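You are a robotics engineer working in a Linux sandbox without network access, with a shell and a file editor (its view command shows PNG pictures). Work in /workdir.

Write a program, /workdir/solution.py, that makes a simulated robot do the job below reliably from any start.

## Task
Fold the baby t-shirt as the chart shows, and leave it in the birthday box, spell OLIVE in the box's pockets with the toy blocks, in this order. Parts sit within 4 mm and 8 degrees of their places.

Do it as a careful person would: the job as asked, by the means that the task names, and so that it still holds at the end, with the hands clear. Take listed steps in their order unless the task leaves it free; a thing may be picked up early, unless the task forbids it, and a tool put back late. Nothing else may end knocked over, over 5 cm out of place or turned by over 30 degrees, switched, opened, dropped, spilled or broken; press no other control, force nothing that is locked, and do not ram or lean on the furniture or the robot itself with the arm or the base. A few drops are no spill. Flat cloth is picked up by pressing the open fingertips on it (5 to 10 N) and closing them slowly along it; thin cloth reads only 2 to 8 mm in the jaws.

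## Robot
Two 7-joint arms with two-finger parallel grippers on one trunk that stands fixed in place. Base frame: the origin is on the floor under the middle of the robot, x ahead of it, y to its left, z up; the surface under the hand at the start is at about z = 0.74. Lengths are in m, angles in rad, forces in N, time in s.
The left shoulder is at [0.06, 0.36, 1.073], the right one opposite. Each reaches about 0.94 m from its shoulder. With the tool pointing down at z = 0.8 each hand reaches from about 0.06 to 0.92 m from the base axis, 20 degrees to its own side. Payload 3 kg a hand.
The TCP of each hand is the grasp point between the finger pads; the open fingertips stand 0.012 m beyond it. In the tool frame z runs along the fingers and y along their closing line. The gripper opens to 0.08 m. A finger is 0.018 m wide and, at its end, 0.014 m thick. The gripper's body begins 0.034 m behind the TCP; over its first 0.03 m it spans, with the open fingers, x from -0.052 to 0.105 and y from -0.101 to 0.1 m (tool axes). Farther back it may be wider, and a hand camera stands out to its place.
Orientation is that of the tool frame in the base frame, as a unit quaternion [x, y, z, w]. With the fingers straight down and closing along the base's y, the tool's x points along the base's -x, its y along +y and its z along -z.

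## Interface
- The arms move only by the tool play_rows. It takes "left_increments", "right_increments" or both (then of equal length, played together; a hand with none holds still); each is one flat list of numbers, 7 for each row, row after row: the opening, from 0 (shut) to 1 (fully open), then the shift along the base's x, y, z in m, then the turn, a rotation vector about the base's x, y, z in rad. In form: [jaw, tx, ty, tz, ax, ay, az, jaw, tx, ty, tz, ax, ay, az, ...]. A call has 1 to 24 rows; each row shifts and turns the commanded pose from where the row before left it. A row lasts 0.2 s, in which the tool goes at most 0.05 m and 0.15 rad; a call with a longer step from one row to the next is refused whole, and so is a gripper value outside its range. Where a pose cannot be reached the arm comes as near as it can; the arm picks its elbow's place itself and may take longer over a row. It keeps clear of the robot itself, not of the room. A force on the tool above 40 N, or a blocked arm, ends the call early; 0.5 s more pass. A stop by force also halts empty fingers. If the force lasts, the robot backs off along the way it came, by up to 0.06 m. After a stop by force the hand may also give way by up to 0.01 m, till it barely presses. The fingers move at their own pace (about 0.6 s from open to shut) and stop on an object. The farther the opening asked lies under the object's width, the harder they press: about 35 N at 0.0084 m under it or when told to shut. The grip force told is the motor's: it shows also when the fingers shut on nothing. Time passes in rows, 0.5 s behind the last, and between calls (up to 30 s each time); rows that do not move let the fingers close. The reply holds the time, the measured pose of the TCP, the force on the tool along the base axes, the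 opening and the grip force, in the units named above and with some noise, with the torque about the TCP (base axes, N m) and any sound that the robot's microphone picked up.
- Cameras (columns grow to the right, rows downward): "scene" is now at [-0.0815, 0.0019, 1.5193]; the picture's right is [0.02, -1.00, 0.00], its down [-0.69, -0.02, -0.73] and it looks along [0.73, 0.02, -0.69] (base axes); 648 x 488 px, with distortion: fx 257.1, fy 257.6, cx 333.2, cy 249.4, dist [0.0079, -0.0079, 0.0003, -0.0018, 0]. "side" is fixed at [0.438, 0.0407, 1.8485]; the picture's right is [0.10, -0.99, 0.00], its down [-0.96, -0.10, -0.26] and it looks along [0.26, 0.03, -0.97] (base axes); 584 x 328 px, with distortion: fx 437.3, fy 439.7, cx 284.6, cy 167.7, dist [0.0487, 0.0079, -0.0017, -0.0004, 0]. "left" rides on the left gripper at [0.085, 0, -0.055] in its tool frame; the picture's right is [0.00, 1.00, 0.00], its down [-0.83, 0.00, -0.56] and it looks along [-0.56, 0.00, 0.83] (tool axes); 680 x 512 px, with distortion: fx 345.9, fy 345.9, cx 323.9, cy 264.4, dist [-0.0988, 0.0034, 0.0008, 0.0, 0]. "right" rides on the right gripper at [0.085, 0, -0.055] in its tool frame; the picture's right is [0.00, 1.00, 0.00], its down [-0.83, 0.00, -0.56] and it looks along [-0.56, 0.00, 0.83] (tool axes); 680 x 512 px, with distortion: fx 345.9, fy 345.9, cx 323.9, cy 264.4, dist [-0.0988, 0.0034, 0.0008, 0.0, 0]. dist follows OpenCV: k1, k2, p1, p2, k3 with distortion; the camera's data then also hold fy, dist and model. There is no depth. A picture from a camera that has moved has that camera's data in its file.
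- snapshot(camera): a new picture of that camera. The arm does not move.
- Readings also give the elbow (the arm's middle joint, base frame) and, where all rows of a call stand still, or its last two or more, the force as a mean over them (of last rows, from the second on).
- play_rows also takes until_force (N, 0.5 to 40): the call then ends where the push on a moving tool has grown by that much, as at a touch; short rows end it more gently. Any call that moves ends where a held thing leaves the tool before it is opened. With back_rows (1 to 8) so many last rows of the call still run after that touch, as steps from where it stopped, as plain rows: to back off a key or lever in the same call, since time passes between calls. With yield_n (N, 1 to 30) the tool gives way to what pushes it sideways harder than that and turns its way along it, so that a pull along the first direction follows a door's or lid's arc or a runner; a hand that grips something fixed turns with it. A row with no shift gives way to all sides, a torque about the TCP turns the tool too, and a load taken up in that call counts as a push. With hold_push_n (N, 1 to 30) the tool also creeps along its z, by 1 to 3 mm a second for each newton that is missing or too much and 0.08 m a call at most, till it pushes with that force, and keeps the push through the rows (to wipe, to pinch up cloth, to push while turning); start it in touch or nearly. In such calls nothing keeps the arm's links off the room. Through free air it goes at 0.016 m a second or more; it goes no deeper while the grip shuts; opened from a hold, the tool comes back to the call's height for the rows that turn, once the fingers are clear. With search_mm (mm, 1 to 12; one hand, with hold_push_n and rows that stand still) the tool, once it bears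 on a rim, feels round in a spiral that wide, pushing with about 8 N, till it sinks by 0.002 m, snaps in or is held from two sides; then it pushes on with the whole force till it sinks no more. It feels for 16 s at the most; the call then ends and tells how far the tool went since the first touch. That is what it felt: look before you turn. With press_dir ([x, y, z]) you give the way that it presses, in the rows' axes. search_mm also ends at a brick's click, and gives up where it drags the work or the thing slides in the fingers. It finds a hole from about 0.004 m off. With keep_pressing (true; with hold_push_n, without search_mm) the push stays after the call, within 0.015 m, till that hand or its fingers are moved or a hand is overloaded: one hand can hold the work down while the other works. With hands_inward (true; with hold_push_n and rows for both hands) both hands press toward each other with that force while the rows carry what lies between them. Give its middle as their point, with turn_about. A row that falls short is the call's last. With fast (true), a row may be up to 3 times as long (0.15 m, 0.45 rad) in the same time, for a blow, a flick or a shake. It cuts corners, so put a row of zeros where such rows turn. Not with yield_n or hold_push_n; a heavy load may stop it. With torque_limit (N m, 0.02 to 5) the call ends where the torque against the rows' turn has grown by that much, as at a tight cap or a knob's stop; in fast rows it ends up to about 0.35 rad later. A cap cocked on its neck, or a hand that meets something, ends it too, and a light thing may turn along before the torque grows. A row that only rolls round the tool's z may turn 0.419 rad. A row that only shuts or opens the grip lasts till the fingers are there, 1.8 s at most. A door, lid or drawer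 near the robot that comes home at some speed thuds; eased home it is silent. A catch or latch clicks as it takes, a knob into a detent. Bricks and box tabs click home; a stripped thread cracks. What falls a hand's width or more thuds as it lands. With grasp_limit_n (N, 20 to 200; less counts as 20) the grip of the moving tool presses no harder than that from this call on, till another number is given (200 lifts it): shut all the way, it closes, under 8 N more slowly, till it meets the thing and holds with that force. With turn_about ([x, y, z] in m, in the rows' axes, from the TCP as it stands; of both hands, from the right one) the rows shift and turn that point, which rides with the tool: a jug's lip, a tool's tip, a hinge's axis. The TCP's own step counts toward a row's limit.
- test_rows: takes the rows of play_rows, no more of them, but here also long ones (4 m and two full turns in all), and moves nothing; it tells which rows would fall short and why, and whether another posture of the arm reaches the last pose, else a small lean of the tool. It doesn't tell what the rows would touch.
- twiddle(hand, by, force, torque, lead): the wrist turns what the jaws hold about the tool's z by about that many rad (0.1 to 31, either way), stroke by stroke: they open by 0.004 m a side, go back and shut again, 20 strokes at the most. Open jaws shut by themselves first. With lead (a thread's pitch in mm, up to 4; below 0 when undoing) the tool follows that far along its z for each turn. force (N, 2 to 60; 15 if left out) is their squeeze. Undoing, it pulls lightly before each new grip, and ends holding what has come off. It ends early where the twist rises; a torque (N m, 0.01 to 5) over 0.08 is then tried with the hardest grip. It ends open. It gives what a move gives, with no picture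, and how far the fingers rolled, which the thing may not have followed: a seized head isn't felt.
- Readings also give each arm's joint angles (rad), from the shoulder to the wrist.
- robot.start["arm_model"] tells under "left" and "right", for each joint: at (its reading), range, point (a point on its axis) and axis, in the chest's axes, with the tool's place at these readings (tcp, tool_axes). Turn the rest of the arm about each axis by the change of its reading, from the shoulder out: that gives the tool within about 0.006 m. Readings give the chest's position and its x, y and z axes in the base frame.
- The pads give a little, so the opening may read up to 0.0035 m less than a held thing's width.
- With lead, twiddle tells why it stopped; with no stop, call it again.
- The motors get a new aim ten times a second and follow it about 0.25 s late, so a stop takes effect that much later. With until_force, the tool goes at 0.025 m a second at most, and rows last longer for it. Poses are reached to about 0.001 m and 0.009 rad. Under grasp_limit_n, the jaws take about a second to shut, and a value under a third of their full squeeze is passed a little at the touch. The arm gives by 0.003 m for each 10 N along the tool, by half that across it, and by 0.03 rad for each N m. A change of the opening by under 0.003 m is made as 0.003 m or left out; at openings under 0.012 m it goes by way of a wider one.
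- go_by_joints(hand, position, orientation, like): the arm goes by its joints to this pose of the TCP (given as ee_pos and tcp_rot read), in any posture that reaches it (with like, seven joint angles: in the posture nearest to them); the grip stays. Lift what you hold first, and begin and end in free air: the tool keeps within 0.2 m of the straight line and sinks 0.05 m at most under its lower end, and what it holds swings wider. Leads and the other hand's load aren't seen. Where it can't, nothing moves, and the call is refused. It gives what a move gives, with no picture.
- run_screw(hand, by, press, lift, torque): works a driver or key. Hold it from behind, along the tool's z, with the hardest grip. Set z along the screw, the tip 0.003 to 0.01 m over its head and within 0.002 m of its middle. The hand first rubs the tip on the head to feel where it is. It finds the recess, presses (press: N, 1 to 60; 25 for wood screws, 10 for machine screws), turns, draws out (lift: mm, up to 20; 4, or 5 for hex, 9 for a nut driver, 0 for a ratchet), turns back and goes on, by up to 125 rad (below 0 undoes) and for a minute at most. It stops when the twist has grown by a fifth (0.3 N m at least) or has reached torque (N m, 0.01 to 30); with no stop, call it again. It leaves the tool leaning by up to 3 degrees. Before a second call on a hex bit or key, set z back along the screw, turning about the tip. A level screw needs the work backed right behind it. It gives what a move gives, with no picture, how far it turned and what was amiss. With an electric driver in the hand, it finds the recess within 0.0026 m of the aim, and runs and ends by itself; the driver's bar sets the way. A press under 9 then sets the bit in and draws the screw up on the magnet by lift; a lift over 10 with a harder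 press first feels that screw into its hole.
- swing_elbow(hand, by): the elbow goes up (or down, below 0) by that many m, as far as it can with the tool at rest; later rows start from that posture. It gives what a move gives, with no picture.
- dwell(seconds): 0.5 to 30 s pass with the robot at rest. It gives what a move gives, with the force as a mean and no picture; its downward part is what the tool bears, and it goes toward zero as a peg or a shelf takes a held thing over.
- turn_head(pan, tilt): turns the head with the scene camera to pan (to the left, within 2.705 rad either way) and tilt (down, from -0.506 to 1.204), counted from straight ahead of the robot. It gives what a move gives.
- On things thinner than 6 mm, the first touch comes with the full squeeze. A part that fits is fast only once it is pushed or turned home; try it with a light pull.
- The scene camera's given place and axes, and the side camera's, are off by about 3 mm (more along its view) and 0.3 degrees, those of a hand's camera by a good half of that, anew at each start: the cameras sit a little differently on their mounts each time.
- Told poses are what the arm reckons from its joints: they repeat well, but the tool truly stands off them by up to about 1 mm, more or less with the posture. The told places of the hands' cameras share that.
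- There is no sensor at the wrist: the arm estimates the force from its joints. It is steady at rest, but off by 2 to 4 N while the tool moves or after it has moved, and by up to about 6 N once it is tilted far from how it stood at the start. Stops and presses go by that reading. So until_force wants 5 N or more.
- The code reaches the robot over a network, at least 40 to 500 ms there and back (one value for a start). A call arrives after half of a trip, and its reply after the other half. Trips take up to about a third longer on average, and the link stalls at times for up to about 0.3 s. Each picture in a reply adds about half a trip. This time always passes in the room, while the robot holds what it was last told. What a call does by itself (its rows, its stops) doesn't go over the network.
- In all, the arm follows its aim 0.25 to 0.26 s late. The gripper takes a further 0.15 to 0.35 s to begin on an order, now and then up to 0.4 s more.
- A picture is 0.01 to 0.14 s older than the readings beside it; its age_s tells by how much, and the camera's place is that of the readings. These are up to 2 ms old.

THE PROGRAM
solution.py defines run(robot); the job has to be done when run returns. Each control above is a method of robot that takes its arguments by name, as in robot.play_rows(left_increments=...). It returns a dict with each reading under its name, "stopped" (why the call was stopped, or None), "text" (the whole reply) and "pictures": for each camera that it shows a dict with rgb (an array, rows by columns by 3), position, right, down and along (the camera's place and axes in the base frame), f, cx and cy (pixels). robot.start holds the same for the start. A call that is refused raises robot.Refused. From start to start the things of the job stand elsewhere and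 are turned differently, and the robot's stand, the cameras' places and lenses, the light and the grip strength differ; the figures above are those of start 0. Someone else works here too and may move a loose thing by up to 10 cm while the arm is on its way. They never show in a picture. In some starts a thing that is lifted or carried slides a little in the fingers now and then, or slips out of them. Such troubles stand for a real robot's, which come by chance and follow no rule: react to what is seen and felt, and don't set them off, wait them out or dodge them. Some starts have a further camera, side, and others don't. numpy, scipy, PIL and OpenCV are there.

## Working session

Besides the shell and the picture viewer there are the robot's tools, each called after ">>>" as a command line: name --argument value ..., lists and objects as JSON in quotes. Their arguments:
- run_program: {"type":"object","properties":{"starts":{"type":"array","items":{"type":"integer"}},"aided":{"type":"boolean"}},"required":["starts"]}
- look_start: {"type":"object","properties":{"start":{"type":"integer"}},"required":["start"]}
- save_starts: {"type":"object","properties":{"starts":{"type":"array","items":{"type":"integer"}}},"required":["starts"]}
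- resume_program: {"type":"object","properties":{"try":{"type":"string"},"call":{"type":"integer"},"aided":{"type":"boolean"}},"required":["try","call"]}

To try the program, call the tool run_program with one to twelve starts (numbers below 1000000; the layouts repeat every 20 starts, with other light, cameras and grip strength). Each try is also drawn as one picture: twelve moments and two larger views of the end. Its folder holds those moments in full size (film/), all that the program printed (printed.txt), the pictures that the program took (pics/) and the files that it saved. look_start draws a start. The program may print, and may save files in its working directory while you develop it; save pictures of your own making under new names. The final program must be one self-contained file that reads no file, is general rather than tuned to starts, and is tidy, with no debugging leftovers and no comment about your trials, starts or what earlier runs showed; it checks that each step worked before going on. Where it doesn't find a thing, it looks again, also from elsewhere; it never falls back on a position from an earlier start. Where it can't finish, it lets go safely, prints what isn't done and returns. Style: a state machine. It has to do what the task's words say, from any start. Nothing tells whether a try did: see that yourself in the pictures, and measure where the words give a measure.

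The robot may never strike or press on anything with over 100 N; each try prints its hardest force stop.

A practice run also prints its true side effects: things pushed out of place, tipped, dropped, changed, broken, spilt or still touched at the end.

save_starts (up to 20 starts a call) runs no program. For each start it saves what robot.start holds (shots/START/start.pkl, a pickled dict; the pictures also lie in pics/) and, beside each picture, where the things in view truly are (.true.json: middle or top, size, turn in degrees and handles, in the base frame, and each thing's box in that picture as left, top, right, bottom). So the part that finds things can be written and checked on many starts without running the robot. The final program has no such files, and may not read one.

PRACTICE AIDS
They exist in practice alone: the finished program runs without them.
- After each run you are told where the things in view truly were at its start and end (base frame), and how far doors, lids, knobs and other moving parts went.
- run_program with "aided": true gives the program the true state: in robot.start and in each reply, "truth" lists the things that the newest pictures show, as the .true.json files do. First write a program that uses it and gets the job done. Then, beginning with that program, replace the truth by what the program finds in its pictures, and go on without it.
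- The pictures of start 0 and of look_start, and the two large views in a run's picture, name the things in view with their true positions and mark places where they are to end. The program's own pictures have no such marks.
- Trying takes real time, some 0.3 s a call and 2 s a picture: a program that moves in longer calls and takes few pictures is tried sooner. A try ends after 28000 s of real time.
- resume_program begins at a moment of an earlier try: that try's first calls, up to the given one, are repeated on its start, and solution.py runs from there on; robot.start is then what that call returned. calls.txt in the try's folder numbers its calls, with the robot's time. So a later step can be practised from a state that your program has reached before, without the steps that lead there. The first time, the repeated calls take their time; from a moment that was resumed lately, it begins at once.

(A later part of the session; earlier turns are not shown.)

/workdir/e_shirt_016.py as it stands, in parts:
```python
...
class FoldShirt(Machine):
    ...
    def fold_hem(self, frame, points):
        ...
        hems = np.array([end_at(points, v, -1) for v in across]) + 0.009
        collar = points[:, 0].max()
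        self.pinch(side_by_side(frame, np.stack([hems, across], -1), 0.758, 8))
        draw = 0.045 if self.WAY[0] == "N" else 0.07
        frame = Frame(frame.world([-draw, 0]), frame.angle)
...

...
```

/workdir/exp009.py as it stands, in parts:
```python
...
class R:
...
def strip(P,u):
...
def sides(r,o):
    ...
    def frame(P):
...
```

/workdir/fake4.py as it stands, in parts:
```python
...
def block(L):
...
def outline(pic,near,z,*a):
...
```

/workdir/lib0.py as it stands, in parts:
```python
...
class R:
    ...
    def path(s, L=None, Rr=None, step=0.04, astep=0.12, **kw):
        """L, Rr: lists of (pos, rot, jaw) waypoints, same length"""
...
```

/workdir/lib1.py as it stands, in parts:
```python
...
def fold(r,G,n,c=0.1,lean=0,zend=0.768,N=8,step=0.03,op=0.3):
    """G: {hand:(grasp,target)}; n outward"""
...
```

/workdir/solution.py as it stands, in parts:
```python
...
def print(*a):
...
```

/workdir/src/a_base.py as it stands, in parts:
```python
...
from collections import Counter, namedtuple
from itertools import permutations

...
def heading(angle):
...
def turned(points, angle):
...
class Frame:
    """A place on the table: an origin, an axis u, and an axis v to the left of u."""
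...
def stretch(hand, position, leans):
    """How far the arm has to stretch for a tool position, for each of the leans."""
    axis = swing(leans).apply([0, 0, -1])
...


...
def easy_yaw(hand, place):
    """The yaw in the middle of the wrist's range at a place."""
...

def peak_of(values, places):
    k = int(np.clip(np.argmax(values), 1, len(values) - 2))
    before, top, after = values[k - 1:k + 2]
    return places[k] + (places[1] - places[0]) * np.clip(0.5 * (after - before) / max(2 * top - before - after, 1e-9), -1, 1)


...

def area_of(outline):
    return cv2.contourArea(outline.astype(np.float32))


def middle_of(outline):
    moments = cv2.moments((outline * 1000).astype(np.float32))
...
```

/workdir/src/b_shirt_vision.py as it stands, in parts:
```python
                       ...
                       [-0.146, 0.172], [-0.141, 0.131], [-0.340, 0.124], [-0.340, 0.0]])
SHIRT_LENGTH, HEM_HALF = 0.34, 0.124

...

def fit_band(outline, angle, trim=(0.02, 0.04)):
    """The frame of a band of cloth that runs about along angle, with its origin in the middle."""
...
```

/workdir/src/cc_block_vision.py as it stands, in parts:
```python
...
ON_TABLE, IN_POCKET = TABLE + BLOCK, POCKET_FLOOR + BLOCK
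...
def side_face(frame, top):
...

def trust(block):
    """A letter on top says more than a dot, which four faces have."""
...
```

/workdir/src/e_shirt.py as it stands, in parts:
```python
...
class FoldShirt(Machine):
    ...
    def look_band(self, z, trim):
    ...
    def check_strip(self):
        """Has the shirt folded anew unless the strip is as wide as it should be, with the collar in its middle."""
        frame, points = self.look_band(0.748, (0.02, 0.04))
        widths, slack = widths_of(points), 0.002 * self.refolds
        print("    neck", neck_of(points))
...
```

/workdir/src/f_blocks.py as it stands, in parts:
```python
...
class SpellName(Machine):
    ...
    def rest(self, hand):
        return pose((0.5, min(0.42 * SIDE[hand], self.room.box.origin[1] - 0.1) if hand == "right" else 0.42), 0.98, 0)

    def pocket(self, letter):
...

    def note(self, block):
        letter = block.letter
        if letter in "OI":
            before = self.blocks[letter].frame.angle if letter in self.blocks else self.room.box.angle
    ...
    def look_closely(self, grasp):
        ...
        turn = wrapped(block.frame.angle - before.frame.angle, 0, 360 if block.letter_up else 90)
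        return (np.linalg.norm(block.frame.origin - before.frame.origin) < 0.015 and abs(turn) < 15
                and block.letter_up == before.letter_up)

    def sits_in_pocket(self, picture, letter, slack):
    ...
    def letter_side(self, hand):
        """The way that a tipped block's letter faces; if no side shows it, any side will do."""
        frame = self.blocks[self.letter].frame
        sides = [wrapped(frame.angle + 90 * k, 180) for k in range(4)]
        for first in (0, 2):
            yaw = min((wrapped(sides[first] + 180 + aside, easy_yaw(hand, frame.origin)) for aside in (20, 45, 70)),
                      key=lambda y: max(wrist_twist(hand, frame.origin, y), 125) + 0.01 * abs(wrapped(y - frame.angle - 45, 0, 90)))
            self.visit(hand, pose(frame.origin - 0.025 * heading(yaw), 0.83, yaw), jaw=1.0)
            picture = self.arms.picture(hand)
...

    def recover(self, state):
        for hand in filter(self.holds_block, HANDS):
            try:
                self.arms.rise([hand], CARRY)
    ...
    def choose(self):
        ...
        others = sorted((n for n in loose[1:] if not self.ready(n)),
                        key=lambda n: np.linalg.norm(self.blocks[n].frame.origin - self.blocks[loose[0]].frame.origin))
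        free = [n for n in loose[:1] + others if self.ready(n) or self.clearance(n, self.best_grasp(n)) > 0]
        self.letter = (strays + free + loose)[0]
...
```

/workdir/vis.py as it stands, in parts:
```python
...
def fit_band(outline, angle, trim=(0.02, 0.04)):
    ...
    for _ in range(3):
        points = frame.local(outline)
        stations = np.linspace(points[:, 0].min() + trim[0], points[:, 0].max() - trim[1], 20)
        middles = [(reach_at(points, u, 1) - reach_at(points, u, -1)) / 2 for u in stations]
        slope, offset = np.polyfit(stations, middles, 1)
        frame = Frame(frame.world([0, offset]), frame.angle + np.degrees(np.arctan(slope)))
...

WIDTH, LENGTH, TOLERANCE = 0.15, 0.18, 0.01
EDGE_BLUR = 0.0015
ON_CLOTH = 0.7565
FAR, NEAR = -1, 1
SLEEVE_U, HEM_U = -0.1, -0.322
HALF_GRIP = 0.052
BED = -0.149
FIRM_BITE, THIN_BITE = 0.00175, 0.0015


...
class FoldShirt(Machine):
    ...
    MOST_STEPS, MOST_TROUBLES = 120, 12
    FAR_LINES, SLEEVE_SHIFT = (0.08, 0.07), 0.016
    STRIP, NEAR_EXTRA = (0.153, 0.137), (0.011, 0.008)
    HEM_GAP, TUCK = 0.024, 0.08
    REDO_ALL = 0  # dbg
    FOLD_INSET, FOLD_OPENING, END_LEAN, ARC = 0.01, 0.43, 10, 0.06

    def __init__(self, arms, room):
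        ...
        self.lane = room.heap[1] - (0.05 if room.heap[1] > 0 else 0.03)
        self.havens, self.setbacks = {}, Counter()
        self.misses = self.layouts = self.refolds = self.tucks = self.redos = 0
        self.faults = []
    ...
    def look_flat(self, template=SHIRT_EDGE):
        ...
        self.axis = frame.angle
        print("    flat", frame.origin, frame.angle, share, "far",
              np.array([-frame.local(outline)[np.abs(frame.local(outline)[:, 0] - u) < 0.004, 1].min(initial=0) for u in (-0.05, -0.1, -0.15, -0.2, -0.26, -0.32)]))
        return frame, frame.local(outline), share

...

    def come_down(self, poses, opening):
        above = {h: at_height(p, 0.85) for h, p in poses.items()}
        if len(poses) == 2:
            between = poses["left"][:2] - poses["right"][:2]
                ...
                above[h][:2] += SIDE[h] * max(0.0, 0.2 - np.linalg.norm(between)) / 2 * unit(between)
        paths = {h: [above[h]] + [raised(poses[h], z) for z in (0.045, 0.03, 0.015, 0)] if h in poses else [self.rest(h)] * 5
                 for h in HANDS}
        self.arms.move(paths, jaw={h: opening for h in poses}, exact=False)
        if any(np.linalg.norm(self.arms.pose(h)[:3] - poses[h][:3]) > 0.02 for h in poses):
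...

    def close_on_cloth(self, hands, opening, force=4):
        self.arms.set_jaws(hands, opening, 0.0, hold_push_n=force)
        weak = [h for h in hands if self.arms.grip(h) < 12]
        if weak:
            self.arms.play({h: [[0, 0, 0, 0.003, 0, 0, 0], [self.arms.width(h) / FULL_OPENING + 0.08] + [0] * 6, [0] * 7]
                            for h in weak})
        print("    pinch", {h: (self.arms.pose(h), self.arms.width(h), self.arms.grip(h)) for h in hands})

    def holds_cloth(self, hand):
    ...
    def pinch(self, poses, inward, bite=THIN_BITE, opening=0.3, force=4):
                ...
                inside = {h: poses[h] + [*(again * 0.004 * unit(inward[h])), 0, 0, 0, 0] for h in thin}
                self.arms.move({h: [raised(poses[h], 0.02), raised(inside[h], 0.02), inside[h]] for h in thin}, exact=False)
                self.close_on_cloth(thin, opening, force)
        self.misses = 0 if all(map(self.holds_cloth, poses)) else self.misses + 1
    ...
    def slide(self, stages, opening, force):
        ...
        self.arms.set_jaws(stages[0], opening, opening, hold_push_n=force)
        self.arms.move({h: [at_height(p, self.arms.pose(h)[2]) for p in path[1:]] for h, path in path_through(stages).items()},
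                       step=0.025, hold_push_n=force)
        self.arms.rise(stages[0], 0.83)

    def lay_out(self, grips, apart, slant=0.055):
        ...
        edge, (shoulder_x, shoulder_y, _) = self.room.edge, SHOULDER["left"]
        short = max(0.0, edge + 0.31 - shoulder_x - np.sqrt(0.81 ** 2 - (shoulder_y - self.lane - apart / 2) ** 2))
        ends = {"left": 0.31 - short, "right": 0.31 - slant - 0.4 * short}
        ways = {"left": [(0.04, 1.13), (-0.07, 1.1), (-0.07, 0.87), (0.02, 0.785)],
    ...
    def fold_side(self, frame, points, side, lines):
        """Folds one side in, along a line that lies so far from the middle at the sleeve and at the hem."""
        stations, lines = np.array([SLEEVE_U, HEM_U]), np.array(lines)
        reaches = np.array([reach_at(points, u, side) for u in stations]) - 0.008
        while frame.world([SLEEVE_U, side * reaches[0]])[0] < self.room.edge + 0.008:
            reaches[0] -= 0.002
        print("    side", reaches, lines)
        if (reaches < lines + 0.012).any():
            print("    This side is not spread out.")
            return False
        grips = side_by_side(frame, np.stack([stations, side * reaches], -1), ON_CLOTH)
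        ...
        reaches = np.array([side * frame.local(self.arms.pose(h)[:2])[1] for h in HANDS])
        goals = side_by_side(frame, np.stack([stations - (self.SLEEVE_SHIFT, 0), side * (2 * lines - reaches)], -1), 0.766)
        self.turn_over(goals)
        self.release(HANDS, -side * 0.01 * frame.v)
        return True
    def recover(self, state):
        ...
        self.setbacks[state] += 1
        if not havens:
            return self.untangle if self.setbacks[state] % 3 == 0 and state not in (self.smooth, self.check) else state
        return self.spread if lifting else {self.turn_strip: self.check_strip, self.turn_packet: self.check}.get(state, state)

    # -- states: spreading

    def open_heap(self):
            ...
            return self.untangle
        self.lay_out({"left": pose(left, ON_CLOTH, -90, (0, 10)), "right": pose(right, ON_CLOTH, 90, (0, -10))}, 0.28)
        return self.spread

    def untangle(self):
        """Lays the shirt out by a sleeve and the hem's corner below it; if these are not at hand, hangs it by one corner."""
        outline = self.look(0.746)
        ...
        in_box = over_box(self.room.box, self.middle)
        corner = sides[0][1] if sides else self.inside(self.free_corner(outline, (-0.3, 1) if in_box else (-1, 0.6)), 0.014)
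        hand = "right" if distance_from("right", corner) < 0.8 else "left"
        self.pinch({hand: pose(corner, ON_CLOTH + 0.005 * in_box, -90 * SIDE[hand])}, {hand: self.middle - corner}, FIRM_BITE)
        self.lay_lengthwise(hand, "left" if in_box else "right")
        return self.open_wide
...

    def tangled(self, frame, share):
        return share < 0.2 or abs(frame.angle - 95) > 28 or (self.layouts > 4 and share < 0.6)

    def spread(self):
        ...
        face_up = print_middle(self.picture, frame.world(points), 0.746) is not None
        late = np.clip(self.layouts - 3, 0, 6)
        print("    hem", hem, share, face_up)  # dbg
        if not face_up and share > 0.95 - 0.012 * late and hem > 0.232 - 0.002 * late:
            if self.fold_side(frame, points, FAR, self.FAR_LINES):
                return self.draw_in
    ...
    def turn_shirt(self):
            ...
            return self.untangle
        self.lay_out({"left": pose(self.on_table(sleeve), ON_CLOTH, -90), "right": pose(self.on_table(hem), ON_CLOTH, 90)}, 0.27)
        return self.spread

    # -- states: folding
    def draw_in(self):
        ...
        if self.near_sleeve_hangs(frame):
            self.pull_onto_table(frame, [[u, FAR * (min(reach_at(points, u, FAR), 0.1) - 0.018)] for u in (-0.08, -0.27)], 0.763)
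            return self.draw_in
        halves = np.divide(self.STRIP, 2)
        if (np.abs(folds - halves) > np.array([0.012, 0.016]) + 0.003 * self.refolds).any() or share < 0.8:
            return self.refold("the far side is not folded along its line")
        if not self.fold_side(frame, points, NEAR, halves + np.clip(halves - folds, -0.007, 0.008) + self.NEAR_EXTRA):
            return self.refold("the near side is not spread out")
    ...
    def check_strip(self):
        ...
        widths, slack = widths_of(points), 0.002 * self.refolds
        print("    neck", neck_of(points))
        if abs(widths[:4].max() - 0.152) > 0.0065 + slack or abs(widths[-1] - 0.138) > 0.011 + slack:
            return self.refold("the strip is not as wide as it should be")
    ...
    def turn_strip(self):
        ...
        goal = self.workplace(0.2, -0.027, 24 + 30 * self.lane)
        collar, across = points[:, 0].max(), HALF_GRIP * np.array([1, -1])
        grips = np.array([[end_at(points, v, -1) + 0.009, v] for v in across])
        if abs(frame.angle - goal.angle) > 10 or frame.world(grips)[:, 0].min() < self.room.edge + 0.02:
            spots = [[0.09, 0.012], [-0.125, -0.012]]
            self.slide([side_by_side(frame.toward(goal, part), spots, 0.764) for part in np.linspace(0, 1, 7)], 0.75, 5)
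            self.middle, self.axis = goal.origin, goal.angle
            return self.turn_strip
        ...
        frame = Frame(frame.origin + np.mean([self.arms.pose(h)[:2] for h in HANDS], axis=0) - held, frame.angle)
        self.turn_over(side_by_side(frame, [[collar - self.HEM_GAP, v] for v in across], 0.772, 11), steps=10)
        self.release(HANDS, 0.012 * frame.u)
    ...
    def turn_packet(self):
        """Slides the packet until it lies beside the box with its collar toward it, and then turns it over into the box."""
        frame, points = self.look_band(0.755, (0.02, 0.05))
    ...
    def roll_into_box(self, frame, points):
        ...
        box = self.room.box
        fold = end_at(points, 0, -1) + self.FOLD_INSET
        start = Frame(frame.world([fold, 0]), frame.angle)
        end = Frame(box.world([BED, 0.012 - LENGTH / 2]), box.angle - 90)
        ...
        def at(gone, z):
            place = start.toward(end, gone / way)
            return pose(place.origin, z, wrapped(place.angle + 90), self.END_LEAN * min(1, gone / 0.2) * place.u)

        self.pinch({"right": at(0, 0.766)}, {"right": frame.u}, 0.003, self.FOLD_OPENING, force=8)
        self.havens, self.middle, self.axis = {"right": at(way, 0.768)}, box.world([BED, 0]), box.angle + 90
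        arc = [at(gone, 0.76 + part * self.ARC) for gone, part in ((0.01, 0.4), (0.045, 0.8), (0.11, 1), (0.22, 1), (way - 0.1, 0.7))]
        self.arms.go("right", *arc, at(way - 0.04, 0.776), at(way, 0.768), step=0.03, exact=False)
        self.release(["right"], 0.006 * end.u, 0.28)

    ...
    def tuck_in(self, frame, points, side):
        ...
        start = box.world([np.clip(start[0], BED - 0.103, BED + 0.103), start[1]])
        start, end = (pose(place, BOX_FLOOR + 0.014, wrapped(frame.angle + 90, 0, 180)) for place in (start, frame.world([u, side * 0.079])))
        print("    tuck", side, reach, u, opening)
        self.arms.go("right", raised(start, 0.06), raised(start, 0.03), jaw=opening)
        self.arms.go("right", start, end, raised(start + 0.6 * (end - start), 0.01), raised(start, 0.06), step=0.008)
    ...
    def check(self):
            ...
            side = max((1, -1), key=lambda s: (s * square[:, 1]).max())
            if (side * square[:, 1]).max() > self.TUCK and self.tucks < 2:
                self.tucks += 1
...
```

```bash
cd /workdir && cp -r src src_036 && python3 - <<'P'
import re
def sub(f,pairs):
    s=open('src/'+f).read()
    for a,b in pairs:
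        assert s.count(a)==1,(f,a,s.count(a))
        s=s.replace(a,b)
    open('src/'+f,'w').write(s)
sub('e_shirt.py',[
('''WIDTH, LENGTH, TOLERANCE = 0.15, 0.18, 0.01
EDGE_BLUR = 0.0015
ON_CLOTH = 0.7565
FAR, NEAR = -1, 1
SLEEVE_U, HEM_U = -0.1, -0.322
HALF_GRIP = 0.052
BED = -0.149
FIRM_BITE, THIN_BITE = 0.00175, 0.0015
''','''WIDTH, LENGTH, TOLERANCE = 0.15, 0.18, 0.01  # the chart's measures
EDGE_BLUR = 0.0015  # an outline reads this much larger than the cloth
ON_CLOTH = 0.7565  # the tool's height when the fingertips touch flat cloth
FIRM_BITE, THIN_BITE = 0.00175, 0.0015  # the least openings that hold hanging cloth and lying cloth
FAR, NEAR = -1, 1  # the spread shirt's sides, seen from the robot
BED = -0.149  # the middle of the shirt's compartment, along the box's u

# The sides are folded in at two stations along the shirt; these pairs hold a value for each station.
SLEEVE_U, HEM_U = -0.1, -0.322
STRIP = np.array([0.153, 0.137])  # it tapers, so that the hem's half will lie hidden under the collar's half
FAR_LINES = np.array([0.08, 0.07])
NEAR_EXTRA = np.array([0.011, 0.008])  # the cloth that the bend takes up over the far side's layers
SLEEVE_SHIFT = np.array([0.016, 0.0])  # keeps a sleeve below the shoulders

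HEM_GRIPS = np.array([0.052, -0.052])
HEM_GAP = 0.024  # from the collar's tips to where the hem is set down
WIDEST_HALF = 0.08  # what lies farther from the packet's middle is tucked in
'''),
('''    FAR_LINES, SLEEVE_SHIFT = (0.08, 0.07), 0.016
    STRIP, NEAR_EXTRA = (0.153, 0.137), (0.011, 0.008)
    HEM_GAP, TUCK = 0.024, 0.08
    REDO_ALL = 0  # dbg
    FOLD_INSET, FOLD_OPENING, END_LEAN, ARC = 0.01, 0.43, 10, 0.06
''','''    REDO_ALL = 0  # dbg
'''),
('''        self.havens, self.setbacks = {}, Counter()
''','''        self.picture = None
        self.havens = {}  # for each hand that holds cloth, the pose at which it can safely let go
        self.setbacks = Counter()
'''),
('''        print("    flat", frame.origin, frame.angle, share, "far",
              np.array([-frame.local(outline)[np.abs(frame.local(outline)[:, 0] - u) < 0.004, 1].min(initial=0) for u in (-0.05, -0.1, -0.15, -0.2, -0.26, -0.32)]))
''','''        print("    flat", frame.origin, frame.angle, share, "far", np.array([-frame.local(outline)[np.abs(frame.local(outline)[:, 0] - u) < 0.004, 1].min(initial=0) for u in (-0.05, -0.1, -0.15, -0.2, -0.26, -0.32)]))  # dbg
'''),
('''        points = frame.local(outline)
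        print("    band", frame.origin, frame.angle, "length", np.ptp(points[:, 0]), "widths", widths_of(points))
        return frame, points
''','''        print("    band", frame.origin, frame.angle, "length", np.ptp(frame.local(outline)[:, 0]), "widths", widths_of(frame.local(outline)))  # dbg
        return frame, frame.local(outline)
'''),
('''    def come_down(self, poses, opening):
''','''    def come_down(self, poses, opening):
        """Lowers hands to their poses, clear of each other; a hand with no pose goes to rest."""
'''),
('''        paths = {h: [above[h]] + [raised(poses[h], z) for z in (0.045, 0.03, 0.015, 0)] if h in poses else [self.rest(h)] * 5
                 for h in HANDS}
''','''        paths = {h: [self.rest(h)] * 5 for h in HANDS}
        paths.update({h: [above[h]] + [raised(p, z) for z in (0.045, 0.03, 0.015, 0)] for h, p in poses.items()})
'''),
('''    def close_on_cloth(self, hands, opening, force=4):
''','''    def close_on_cloth(self, hands, opening, force):
        """Shuts the fingers along the cloth; jaws that stay weak under the push are eased off and shut again."""
'''),
('''            self.arms.play({h: [[0, 0, 0, 0.003, 0, 0, 0], [self.arms.width(h) / FULL_OPENING + 0.08] + [0] * 6, [0] * 7]
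                            for h in weak})
        print("    pinch", {h: (self.arms.pose(h), self.arms.width(h), self.arms.grip(h)) for h in hands})
''','''            ajar = {h: self.arms.width(h) / FULL_OPENING + 0.08 for h in weak}
            self.arms.play({h: [[0, 0, 0, 0.003, 0, 0, 0], [ajar[h]] + [0] * 6, [0] * 7] for h in weak})
        print("    pinch", {h: (self.arms.pose(h), self.arms.width(h), self.arms.grip(h)) for h in hands})  # dbg
'''),
('''                self.arms.move({h: [raised(poses[h], 0.02), raised(inside[h], 0.02), inside[h]] for h in thin}, exact=False)
''','''                self.arms.move({h: [raised(poses[h], 0.02), raised(p, 0.02), p] for h, p in inside.items()},
                               exact=False)
'''),
('''        self.arms.move({h: [at_height(p, self.arms.pose(h)[2]) for p in path[1:]] for h, path in path_through(stages).items()},
                       step=0.025, hold_push_n=force)
''','''        level = [{h: at_height(p, self.arms.pose(h)[2]) for h, p in poses.items()} for poses in stages[1:]]
        self.arms.move(path_through(level), step=0.025, hold_push_n=force)
'''),
('''        short = max(0.0, edge + 0.31 - shoulder_x - np.sqrt(0.81 ** 2 - (shoulder_y - self.lane - apart / 2) ** 2))
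''','''        reach = shoulder_x + np.sqrt(0.81 ** 2 - (shoulder_y - self.lane - apart / 2) ** 2)
        short = max(0.0, edge + 0.31 - reach)
'''),
('''        stations, lines = np.array([SLEEVE_U, HEM_U]), np.array(lines)
''','''        stations = np.array([SLEEVE_U, HEM_U])
'''),
('''        print("    side", reaches, lines)
        if (reaches < lines + 0.012).any():
            print("    This side is not spread out.")
''','''        print("    side", reaches, lines)  # dbg
        if (reaches < lines + 0.012).any():
'''),
('''        """Folds one side in, along a line that lies so far from the middle at the sleeve and at the hem."""''',
 '''        """Folds one side in along a line so far from the middle; tells whether there was cloth to fold."""'''),
('''        goals = side_by_side(frame, np.stack([stations - (self.SLEEVE_SHIFT, 0), side * (2 * lines - reaches)], -1), 0.766)
        self.turn_over(goals)
''','''        goals = np.stack([stations - SLEEVE_SHIFT, side * (2 * lines - reaches)], -1)
        self.turn_over(side_by_side(frame, goals, 0.766))
'''),
('''        if not havens:
            return self.untangle if self.setbacks[state] % 3 == 0 and state not in (self.smooth, self.check) else state
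        return self.spread if lifting else {self.turn_strip: self.check_strip, self.turn_packet: self.check}.get(state, state)
''','''        if not havens:
            stuck = self.setbacks[state] % 3 == 0 and state not in (self.smooth, self.check)
            return self.untangle if stuck else state
        checks = {self.turn_strip: self.check_strip, self.turn_packet: self.check}
        return self.spread if lifting else checks.get(state, state)
'''),
('''        self.lay_out({"left": pose(left, ON_CLOTH, -90, (0, 10)), "right": pose(right, ON_CLOTH, 90, (0, -10))}, 0.28)
''','''        self.lay_out({"left": pose(left, ON_CLOTH, -90, (0, 10)), "right": pose(right, ON_CLOTH, 90, (0, -10))}, 0.28)
'''),
('''        """Lays the shirt out by a sleeve and the hem's corner below it; if these are not at hand, hangs it by one corner."""''',
 '''        """Lays the shirt out by a sleeve and the hem's corner below it, or else hangs it by one corner."""'''),
('''        corner = sides[0][1] if sides else self.inside(self.free_corner(outline, (-0.3, 1) if in_box else (-1, 0.6)), 0.014)
        hand = "right" if distance_from("right", corner) < 0.8 else "left"
        self.pinch({hand: pose(corner, ON_CLOTH + 0.005 * in_box, -90 * SIDE[hand])}, {hand: self.middle - corner}, FIRM_BITE)
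''','''        free = self.free_corner(outline, (-0.3, 1) if in_box else (-1, 0.6))
        corner = sides[0][1] if sides else self.inside(free, 0.014)
        hand = "right" if distance_from("right", corner) < 0.8 else "left"
        grip = pose(corner, ON_CLOTH + 0.005 * in_box, -90 * SIDE[hand])
        self.pinch({hand: grip}, {hand: self.middle - corner}, FIRM_BITE)
'''),
('''            if self.fold_side(frame, points, FAR, self.FAR_LINES):''','''            if self.fold_side(frame, points, FAR, FAR_LINES):'''),
('''        self.lay_out({"left": pose(self.on_table(sleeve), ON_CLOTH, -90), "right": pose(self.on_table(hem), ON_CLOTH, 90)}, 0.27)
''','''        self.lay_out({"left": pose(self.on_table(sleeve), ON_CLOTH, -90),
                      "right": pose(self.on_table(hem), ON_CLOTH, 90)}, 0.27)
'''),
('''            self.pull_onto_table(frame, [[u, FAR * (min(reach_at(points, u, FAR), 0.1) - 0.018)] for u in (-0.08, -0.27)], 0.763)
            return self.draw_in
        halves = np.divide(self.STRIP, 2)
''','''            spots = [[u, FAR * (min(reach_at(points, u, FAR), 0.1) - 0.018)] for u in (-0.08, -0.27)]
            self.pull_onto_table(frame, spots, 0.763)
            return self.draw_in
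        halves = STRIP / 2
'''),
('''+ self.NEAR_EXTRA):''','''+ NEAR_EXTRA):'''),
('''        print("    neck", neck_of(points))
''','''        print("    neck", neck_of(points))  # dbg
'''),
('''        collar, across = points[:, 0].max(), HALF_GRIP * np.array([1, -1])
        grips = np.array([[end_at(points, v, -1) + 0.009, v] for v in across])
''','''        collar = points[:, 0].max()
        grips = np.array([[end_at(points, v, -1) + 0.009, v] for v in HEM_GRIPS])
'''),
('''            self.slide([side_by_side(frame.toward(goal, part), spots, 0.764) for part in np.linspace(0, 1, 7)], 0.75, 5)
''','''            self.slide([side_by_side(frame.toward(goal, part), spots, 0.764) for part in np.linspace(0, 1, 7)], 0.75, 5)
'''),
('''[[collar - self.HEM_GAP, v] for v in across]''','''[[collar - HEM_GAP, v] for v in HEM_GRIPS]'''),
('''        """Slides the packet until it lies beside the box with its collar toward it, and then turns it over into the box."""''',
 '''        """Slides the packet beside the box with its collar toward it, and then turns it over into the box."""'''),
('''        fold = end_at(points, 0, -1) + self.FOLD_INSET
''','''        fold = end_at(points, 0, -1) + 0.01
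'''),
('''self.END_LEAN * min(1, gone / 0.2)''','''10 * min(1, gone / 0.2)'''),
('''0.003, self.FOLD_OPENING, force=8)''','''bite=0.003, opening=0.43, force=8)'''),
('''        arc = [at(gone, 0.76 + part * self.ARC) for gone, part in ((0.01, 0.4), (0.045, 0.8), (0.11, 1), (0.22, 1), (way - 0.1, 0.7))]
        self.arms.go("right", *arc, at(way - 0.04, 0.776), at(way, 0.768), step=0.03, exact=False)
''','''        arc = [(0.01, 0.784), (0.045, 0.808), (0.11, 0.82), (0.22, 0.82),
               (way - 0.1, 0.802), (way - 0.04, 0.776), (way, 0.768)]
        self.arms.go("right", *(at(gone, z) for gone, z in arc), step=0.03, exact=False)
'''),
('''        points = frame.local(outline)
        print("    final", frame.origin, frame.angle, "length", np.ptp(points[:, 0]), "widths", widths_of(points), np.ptp(points[:, 1]))  # dbg
        return frame, points
''','''        print("    final", frame.origin, frame.angle, "length", np.ptp(frame.local(outline)[:, 0]), "widths", widths_of(frame.local(outline)), np.ptp(frame.local(outline)[:, 1]))  # dbg
        return frame, frame.local(outline)
'''),
('''        start, end = (pose(place, BOX_FLOOR + 0.014, wrapped(frame.angle + 90, 0, 180)) for place in (start, frame.world([u, side * 0.079])))
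        print("    tuck", side, reach, u, opening)
''','''        end, yaw = frame.world([u, side * (WIDEST_HALF - 0.001)]), wrapped(frame.angle + 90, 0, 180)
        start, end = (pose(place, BOX_FLOOR + 0.014, yaw) for place in (start, end))
        print("    tuck", side, reach, u, opening)  # dbg
'''),
('''> self.TUCK and''','''> WIDEST_HALF and'''),
('''    def tangled(self, frame, share):
''','''    def tangled(self, frame, share):
        """Whether laying the shirt out from its near side is of no use."""
'''),
('''        late = np.clip(self.layouts - 3, 0, 6)
''','''        slack = np.clip(self.layouts - 3, 0, 6)
'''),
('''share > 0.95 - 0.012 * late and hem > 0.232 - 0.002 * late''','''share > 0.95 - 0.012 * slack and hem > 0.232 - 0.002 * slack'''),
])
s=open('src/f_blocks.py').read()
s=re.sub(r'(?m)^(\s*print\("    (saw|seat|took|down|letter|pockets|over|touch|felt)".*)$',r'\1  # dbg',s)
open('src/f_blocks.py','w').write(s)
s=open('src/d_room.py').read()
s=re.sub(r'(?m)^(\s*print\("    box".*)$',r'\1  # dbg',s)
open('src/d_room.py','w').write(s)
P
cat > mk.sh <<'E'
#!/bin/bash
# mk.sh extra files...   (no args: the deliverable, debug lines stripped)
cd /workdir
python3 - "$@" <<'P'
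import glob,sys
parts=[open(f).read().strip('\n') for f in sorted(glob.glob('src/*.py'))]
open('vis.py','w').write('\n\n\n'.join(parts)+'\n')
text='\n\n\n'.join(parts+[open(f).read().strip('\n') for f in sys.argv[1:]])+'\n'
if len(sys.argv)==1: text=''.join(l for l in text.splitlines(True) if not l.rstrip().endswith('# dbg'))
open('solution.py','w').write(text)
P
E
./mk.sh; awk 'length>120 {print FNR": "$0}' solution.py; grep -n "print(" solution.py; wc -l solution.py
```

```text
265:     return places[k] + (places[1] - places[0]) * np.clip(0.5 * (after - before) / max(2 * top - before - after, 1e-9), -1, 1)
403:     for x in [np.array([*(middle_of(outline) + turned([0.17, v], angle)), angle]) for angle in angles for v in (-0.03, 0, 0.03)]:
699:         if all(block.letter != b.letter and np.linalg.norm(block.frame.origin - b.frame.origin) > 0.025 for b in blocks):
706:     likeness, lettered = match_face(picture, side_face(Frame(block.frame.origin, outward), block.top), block.letter, 4)[:2]
1372:             twist = max(wrist_twist(hand, grasp.pose, grasp.pose[3]), wrist_twist(hand, self.middle(), grasp.pose[3] + turn))
1480:                       key=lambda y: max(wrist_twist(hand, frame.origin, y), 125) + 0.01 * abs(wrapped(y - frame.angle - 45, 0, 90)))
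1492:                 self.set_down(hand, pose(self.free_spot(self.letter, 0.07), ON_TABLE - BELOW_TOP, self.arms.pose(hand)[3]))
1559:         if not self.look_closely(self.upright_grasp(self.letter, hand, 90 * round((180 - self.blocks[self.letter].frame.angle) / 90))):
1563:         grasp = Grasp(hand, pose(block.frame.origin + 0.006 * heading(yaw), 0.763, yaw, 45 * heading(yaw)), BLOCK_OPENING)
779:                print(f"{self.arms.reading['time_s']:.0f} s: {state.__name__}")
783:                print("   ", trouble)
1154:        print(f"    Folding anew: {why}.")
1269:        print(f"    The packet is {width * 100:.1f} cm wide and {length * 100:.1f} cm long.")
1292:            print(f"    Starting over: {', '.join(self.faults)}.")
1494:                print("   ", trouble)
1619:        print("Giving up:", repr(trouble))
1623:        print("The hands could not be lifted clear:", trouble)
1625:    print("Not done: " + "; ".join(undone) + "." if undone else "Done.")
1625 solution.py
```

```bash
cd /workdir && python3 - <<'P'
def sub(f,pairs):
    s=open('src/'+f).read()
    for a,b in pairs:
        assert s.count(a)==1,(f,a,s.count(a))
        s=s.replace(a,b)
    open('src/'+f,'w').write(s)
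sub('a_base.py',[('''    return places[k] + (places[1] - places[0]) * np.clip(0.5 * (after - before) / max(2 * top - before - after, 1e-9), -1, 1)
''','''    offset = 0.5 * (after - before) / max(2 * top - before - after, 1e-9)
    return places[k] + (places[1] - places[0]) * np.clip(offset, -1, 1)
'''),
('from itertools import permutations','from itertools import permutations, product'),
('''    """How far the arm has to stretch''','''    """How far the arm has to stretch'''),
('''def peak_of(values, places):
''','''def peak_of(values, places):
    """The place of the largest value, between the samples."""
'''),
])
sub('b_shirt_vision.py',[('''    for x in [np.array([*(middle_of(outline) + turned([0.17, v], angle)), angle]) for angle in angles for v in (-0.03, 0, 0.03)]:
''','''    for angle, v in product(angles, (-0.03, 0, 0.03)):
        x = np.append(middle_of(outline) + turned([SHIRT_LENGTH / 2, v], angle), angle)
'''),
('SHIRT_LENGTH, HEM_HALF = 0.34, 0.124','SHIRT_LENGTH = 0.34'),
('def fit_band(outline, angle, trim=(0.02, 0.04)):','def fit_band(outline, angle, trim=(0.02, 0.04)):'),
])
sub('cc_block_vision.py',[('''        if all(block.letter != b.letter and np.linalg.norm(block.frame.origin - b.frame.origin) > 0.025 for b in blocks):
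''','''        if all(block.letter != b.letter and gap_between(block, b) > 0.025 for b in blocks):
'''),
('''def trust(block):''','''def gap_between(block, other):
    return np.linalg.norm(block.frame.origin - other.frame.origin)


def trust(block):'''),
('''    likeness, lettered = match_face(picture, side_face(Frame(block.frame.origin, outward), block.top), block.letter, 4)[:2]
''','''    face = side_face(Frame(block.frame.origin, outward), block.top)
    likeness, lettered = match_face(picture, face, block.letter, 4)[:2]
''')])
sub('f_blocks.py',[
('''            twist = max(wrist_twist(hand, grasp.pose, grasp.pose[3]), wrist_twist(hand, self.middle(), grasp.pose[3] + turn))
''','''            yaw = grasp.pose[3]
            twist = max(wrist_twist(hand, grasp.pose, yaw), wrist_twist(hand, self.middle(), yaw + turn))
'''),
('''        return pose((0.5, min(0.42 * SIDE[hand], self.room.box.origin[1] - 0.1) if hand == "right" else 0.42), 0.98, 0)
''','''        y = 0.42 if hand == "left" else min(-0.42, self.room.box.origin[1] - 0.1)
        return pose((0.5, y), 0.98, 0)
'''),
('''        frame = self.blocks[self.letter].frame
        sides = [wrapped(frame.angle + 90 * k, 180) for k in range(4)]
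        for first in (0, 2):
            yaw = min((wrapped(sides[first] + 180 + aside, easy_yaw(hand, frame.origin)) for aside in (20, 45, 70)),
                      key=lambda y: max(wrist_twist(hand, frame.origin, y), 125) + 0.01 * abs(wrapped(y - frame.angle - 45, 0, 90)))
''','''        def awkwardness(yaw):
            return max(wrist_twist(hand, frame.origin, yaw), 125) + 0.01 * abs(wrapped(yaw - frame.angle - 45, 0, 90))

        frame = self.blocks[self.letter].frame
        sides = [wrapped(frame.angle + 90 * k, 180) for k in range(4)]
        for first in (0, 2):
            yaws = [wrapped(sides[first] + 180 + aside, easy_yaw(hand, frame.origin)) for aside in (20, 45, 70)]
            yaw = min(yaws, key=awkwardness)
'''),
('''                self.set_down(hand, pose(self.free_spot(self.letter, 0.07), ON_TABLE - BELOW_TOP, self.arms.pose(hand)[3]))
''','''                spot = self.free_spot(self.letter, 0.07)
                self.set_down(hand, pose(spot, ON_TABLE - BELOW_TOP, self.arms.pose(hand)[3]))
'''),
('''    def recover(self, state):
''','''    def recover(self, state):
        """Sets a block that is still held down on the table."""
'''),
('''        if not self.look_closely(self.upright_grasp(self.letter, hand, 90 * round((180 - self.blocks[self.letter].frame.angle) / 90))):
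''','''        quarters = round((180 - self.blocks[self.letter].frame.angle) / 90)
        if not self.look_closely(self.upright_grasp(self.letter, hand, 90 * quarters)):
'''),
('''        grasp = Grasp(hand, pose(block.frame.origin + 0.006 * heading(yaw), 0.763, yaw, 45 * heading(yaw)), BLOCK_OPENING)
        self.arms.go(hand, raised(grasp.pose, 0.06))
        self.take(grasp)
''','''        leaning = pose(block.frame.origin + 0.006 * heading(yaw), 0.763, yaw, 45 * heading(yaw))
        self.arms.go(hand, raised(leaning, 0.06))
        self.take(Grasp(hand, leaning, BLOCK_OPENING))
'''),
('''        return (np.linalg.norm(block.frame.origin - before.frame.origin) < 0.015 and abs(turn) < 15
                and block.letter_up == before.letter_up)
''','''        return gap_between(block, before) < 0.015 and abs(turn) < 15 and block.letter_up == before.letter_up
'''),
('''                        key=lambda n: np.linalg.norm(self.blocks[n].frame.origin - self.blocks[loose[0]].frame.origin))
''','''                        key=lambda n: gap_between(self.blocks[n], self.blocks[loose[0]]))
'''),
('''    def note(self, block):
''','''    def note(self, block):
        """Remembers a block. O and I read the same both ways up, so they keep the turn that they had."""
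'''),
])
P
./mk.sh; awk 'length>120 {print FNR": "$0}' solution.py
python3 - <<'P'
import ast,re,collections
src=open('/workdir/solution.py').read(); t=ast.parse(src)
names=collections.Counter(re.findall(r'[A-Za-z_]\w*',src))
for n in ast.walk(t):
    if isinstance(n,(ast.FunctionDef,ast.ClassDef)) and names[n.name]<2: print('unused',n.name)
    if isinstance(n,ast.Name) and isinstance(n.ctx,ast.Store) and names[n.id]<2: print('unused var',n.id)
    if isinstance(n,ast.FunctionDef):
        seg=ast.get_source_segment(src,n); c=collections.Counter(re.findall(r'[A-Za-z_]\w*',seg))
        for m in ast.walk(n):
            if isinstance(m,ast.Name) and isinstance(m.ctx,ast.Store) and c[m.id]<2 and m.id!='_': print('unused local',n.name,m.id)
        for a in n.args.args:
            if c[a.arg]<2 and a.arg!='self': print('unused arg',n.name,a.arg)
P
python3 fake4.py "[1,9]" | tr '\n' ';' | sed 's/[0-9]* s: //g' | cut -c1-1500
```

```text
unused area_of
unused local check_strip frame
unused arg recover state
open_heap;spread;turn_shirt;spread;turn_shirt;spread;draw_in;draw_in;check_strip;turn_strip;turn_strip;turn_packet;turn_packet;smooth;check;check;    The packet is 15.0 cm wide and 18.0 cm long.;survey;choose;fetch;choose;insert;choose;fetch;choose;insert;choose;fetch;choose;insert;choose;fetch;choose;insert;choose;fetch;choose;insert;choose;survey;Done.;open_heap;untangle;open_wide;untangle;Giving up: TypeError("unsupported operand type(s) for +: 'NoneType' and 'tuple'");Not done: the shirt is not folded into the box; the name is not spelled.;
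```

```bash
cd /workdir && python3 - <<'P'
def sub(f,pairs):
    s=open('src/'+f).read()
    for a,b in pairs:
        assert s.count(a)==1,(f,a,s.count(a))
        s=s.replace(a,b)
    open('src/'+f,'w').write(s)
sub('a_base.py',[('''def area_of(outline):
    return cv2.contourArea(outline.astype(np.float32))


''','')])
sub('e_shirt.py',[('''        frame, points = self.look_band(0.748, (0.02, 0.04))
        widths, slack''','''        _, points = self.look_band(0.748, (0.02, 0.04))
        widths, slack''')])
P
grep -l "area_of" *.py | head; cat > expall.py <<'E'
_run=run
def run(robot):
    t0=time.time(); print('exp all')
    _run(Spy(robot)); print('real',time.time()-t0)
E
./mk.sh wrap_shirt.py expall.py && python3 fake4.py "[1]" && tail -3 log.txt
```

```text
e_shirt_013.py
e_shirt_016.py
solution.py
vis.py
    seat E [0. 0.] -0.0000 (0.794, np.True_, 0.9)
Done.
real 1.3127
```

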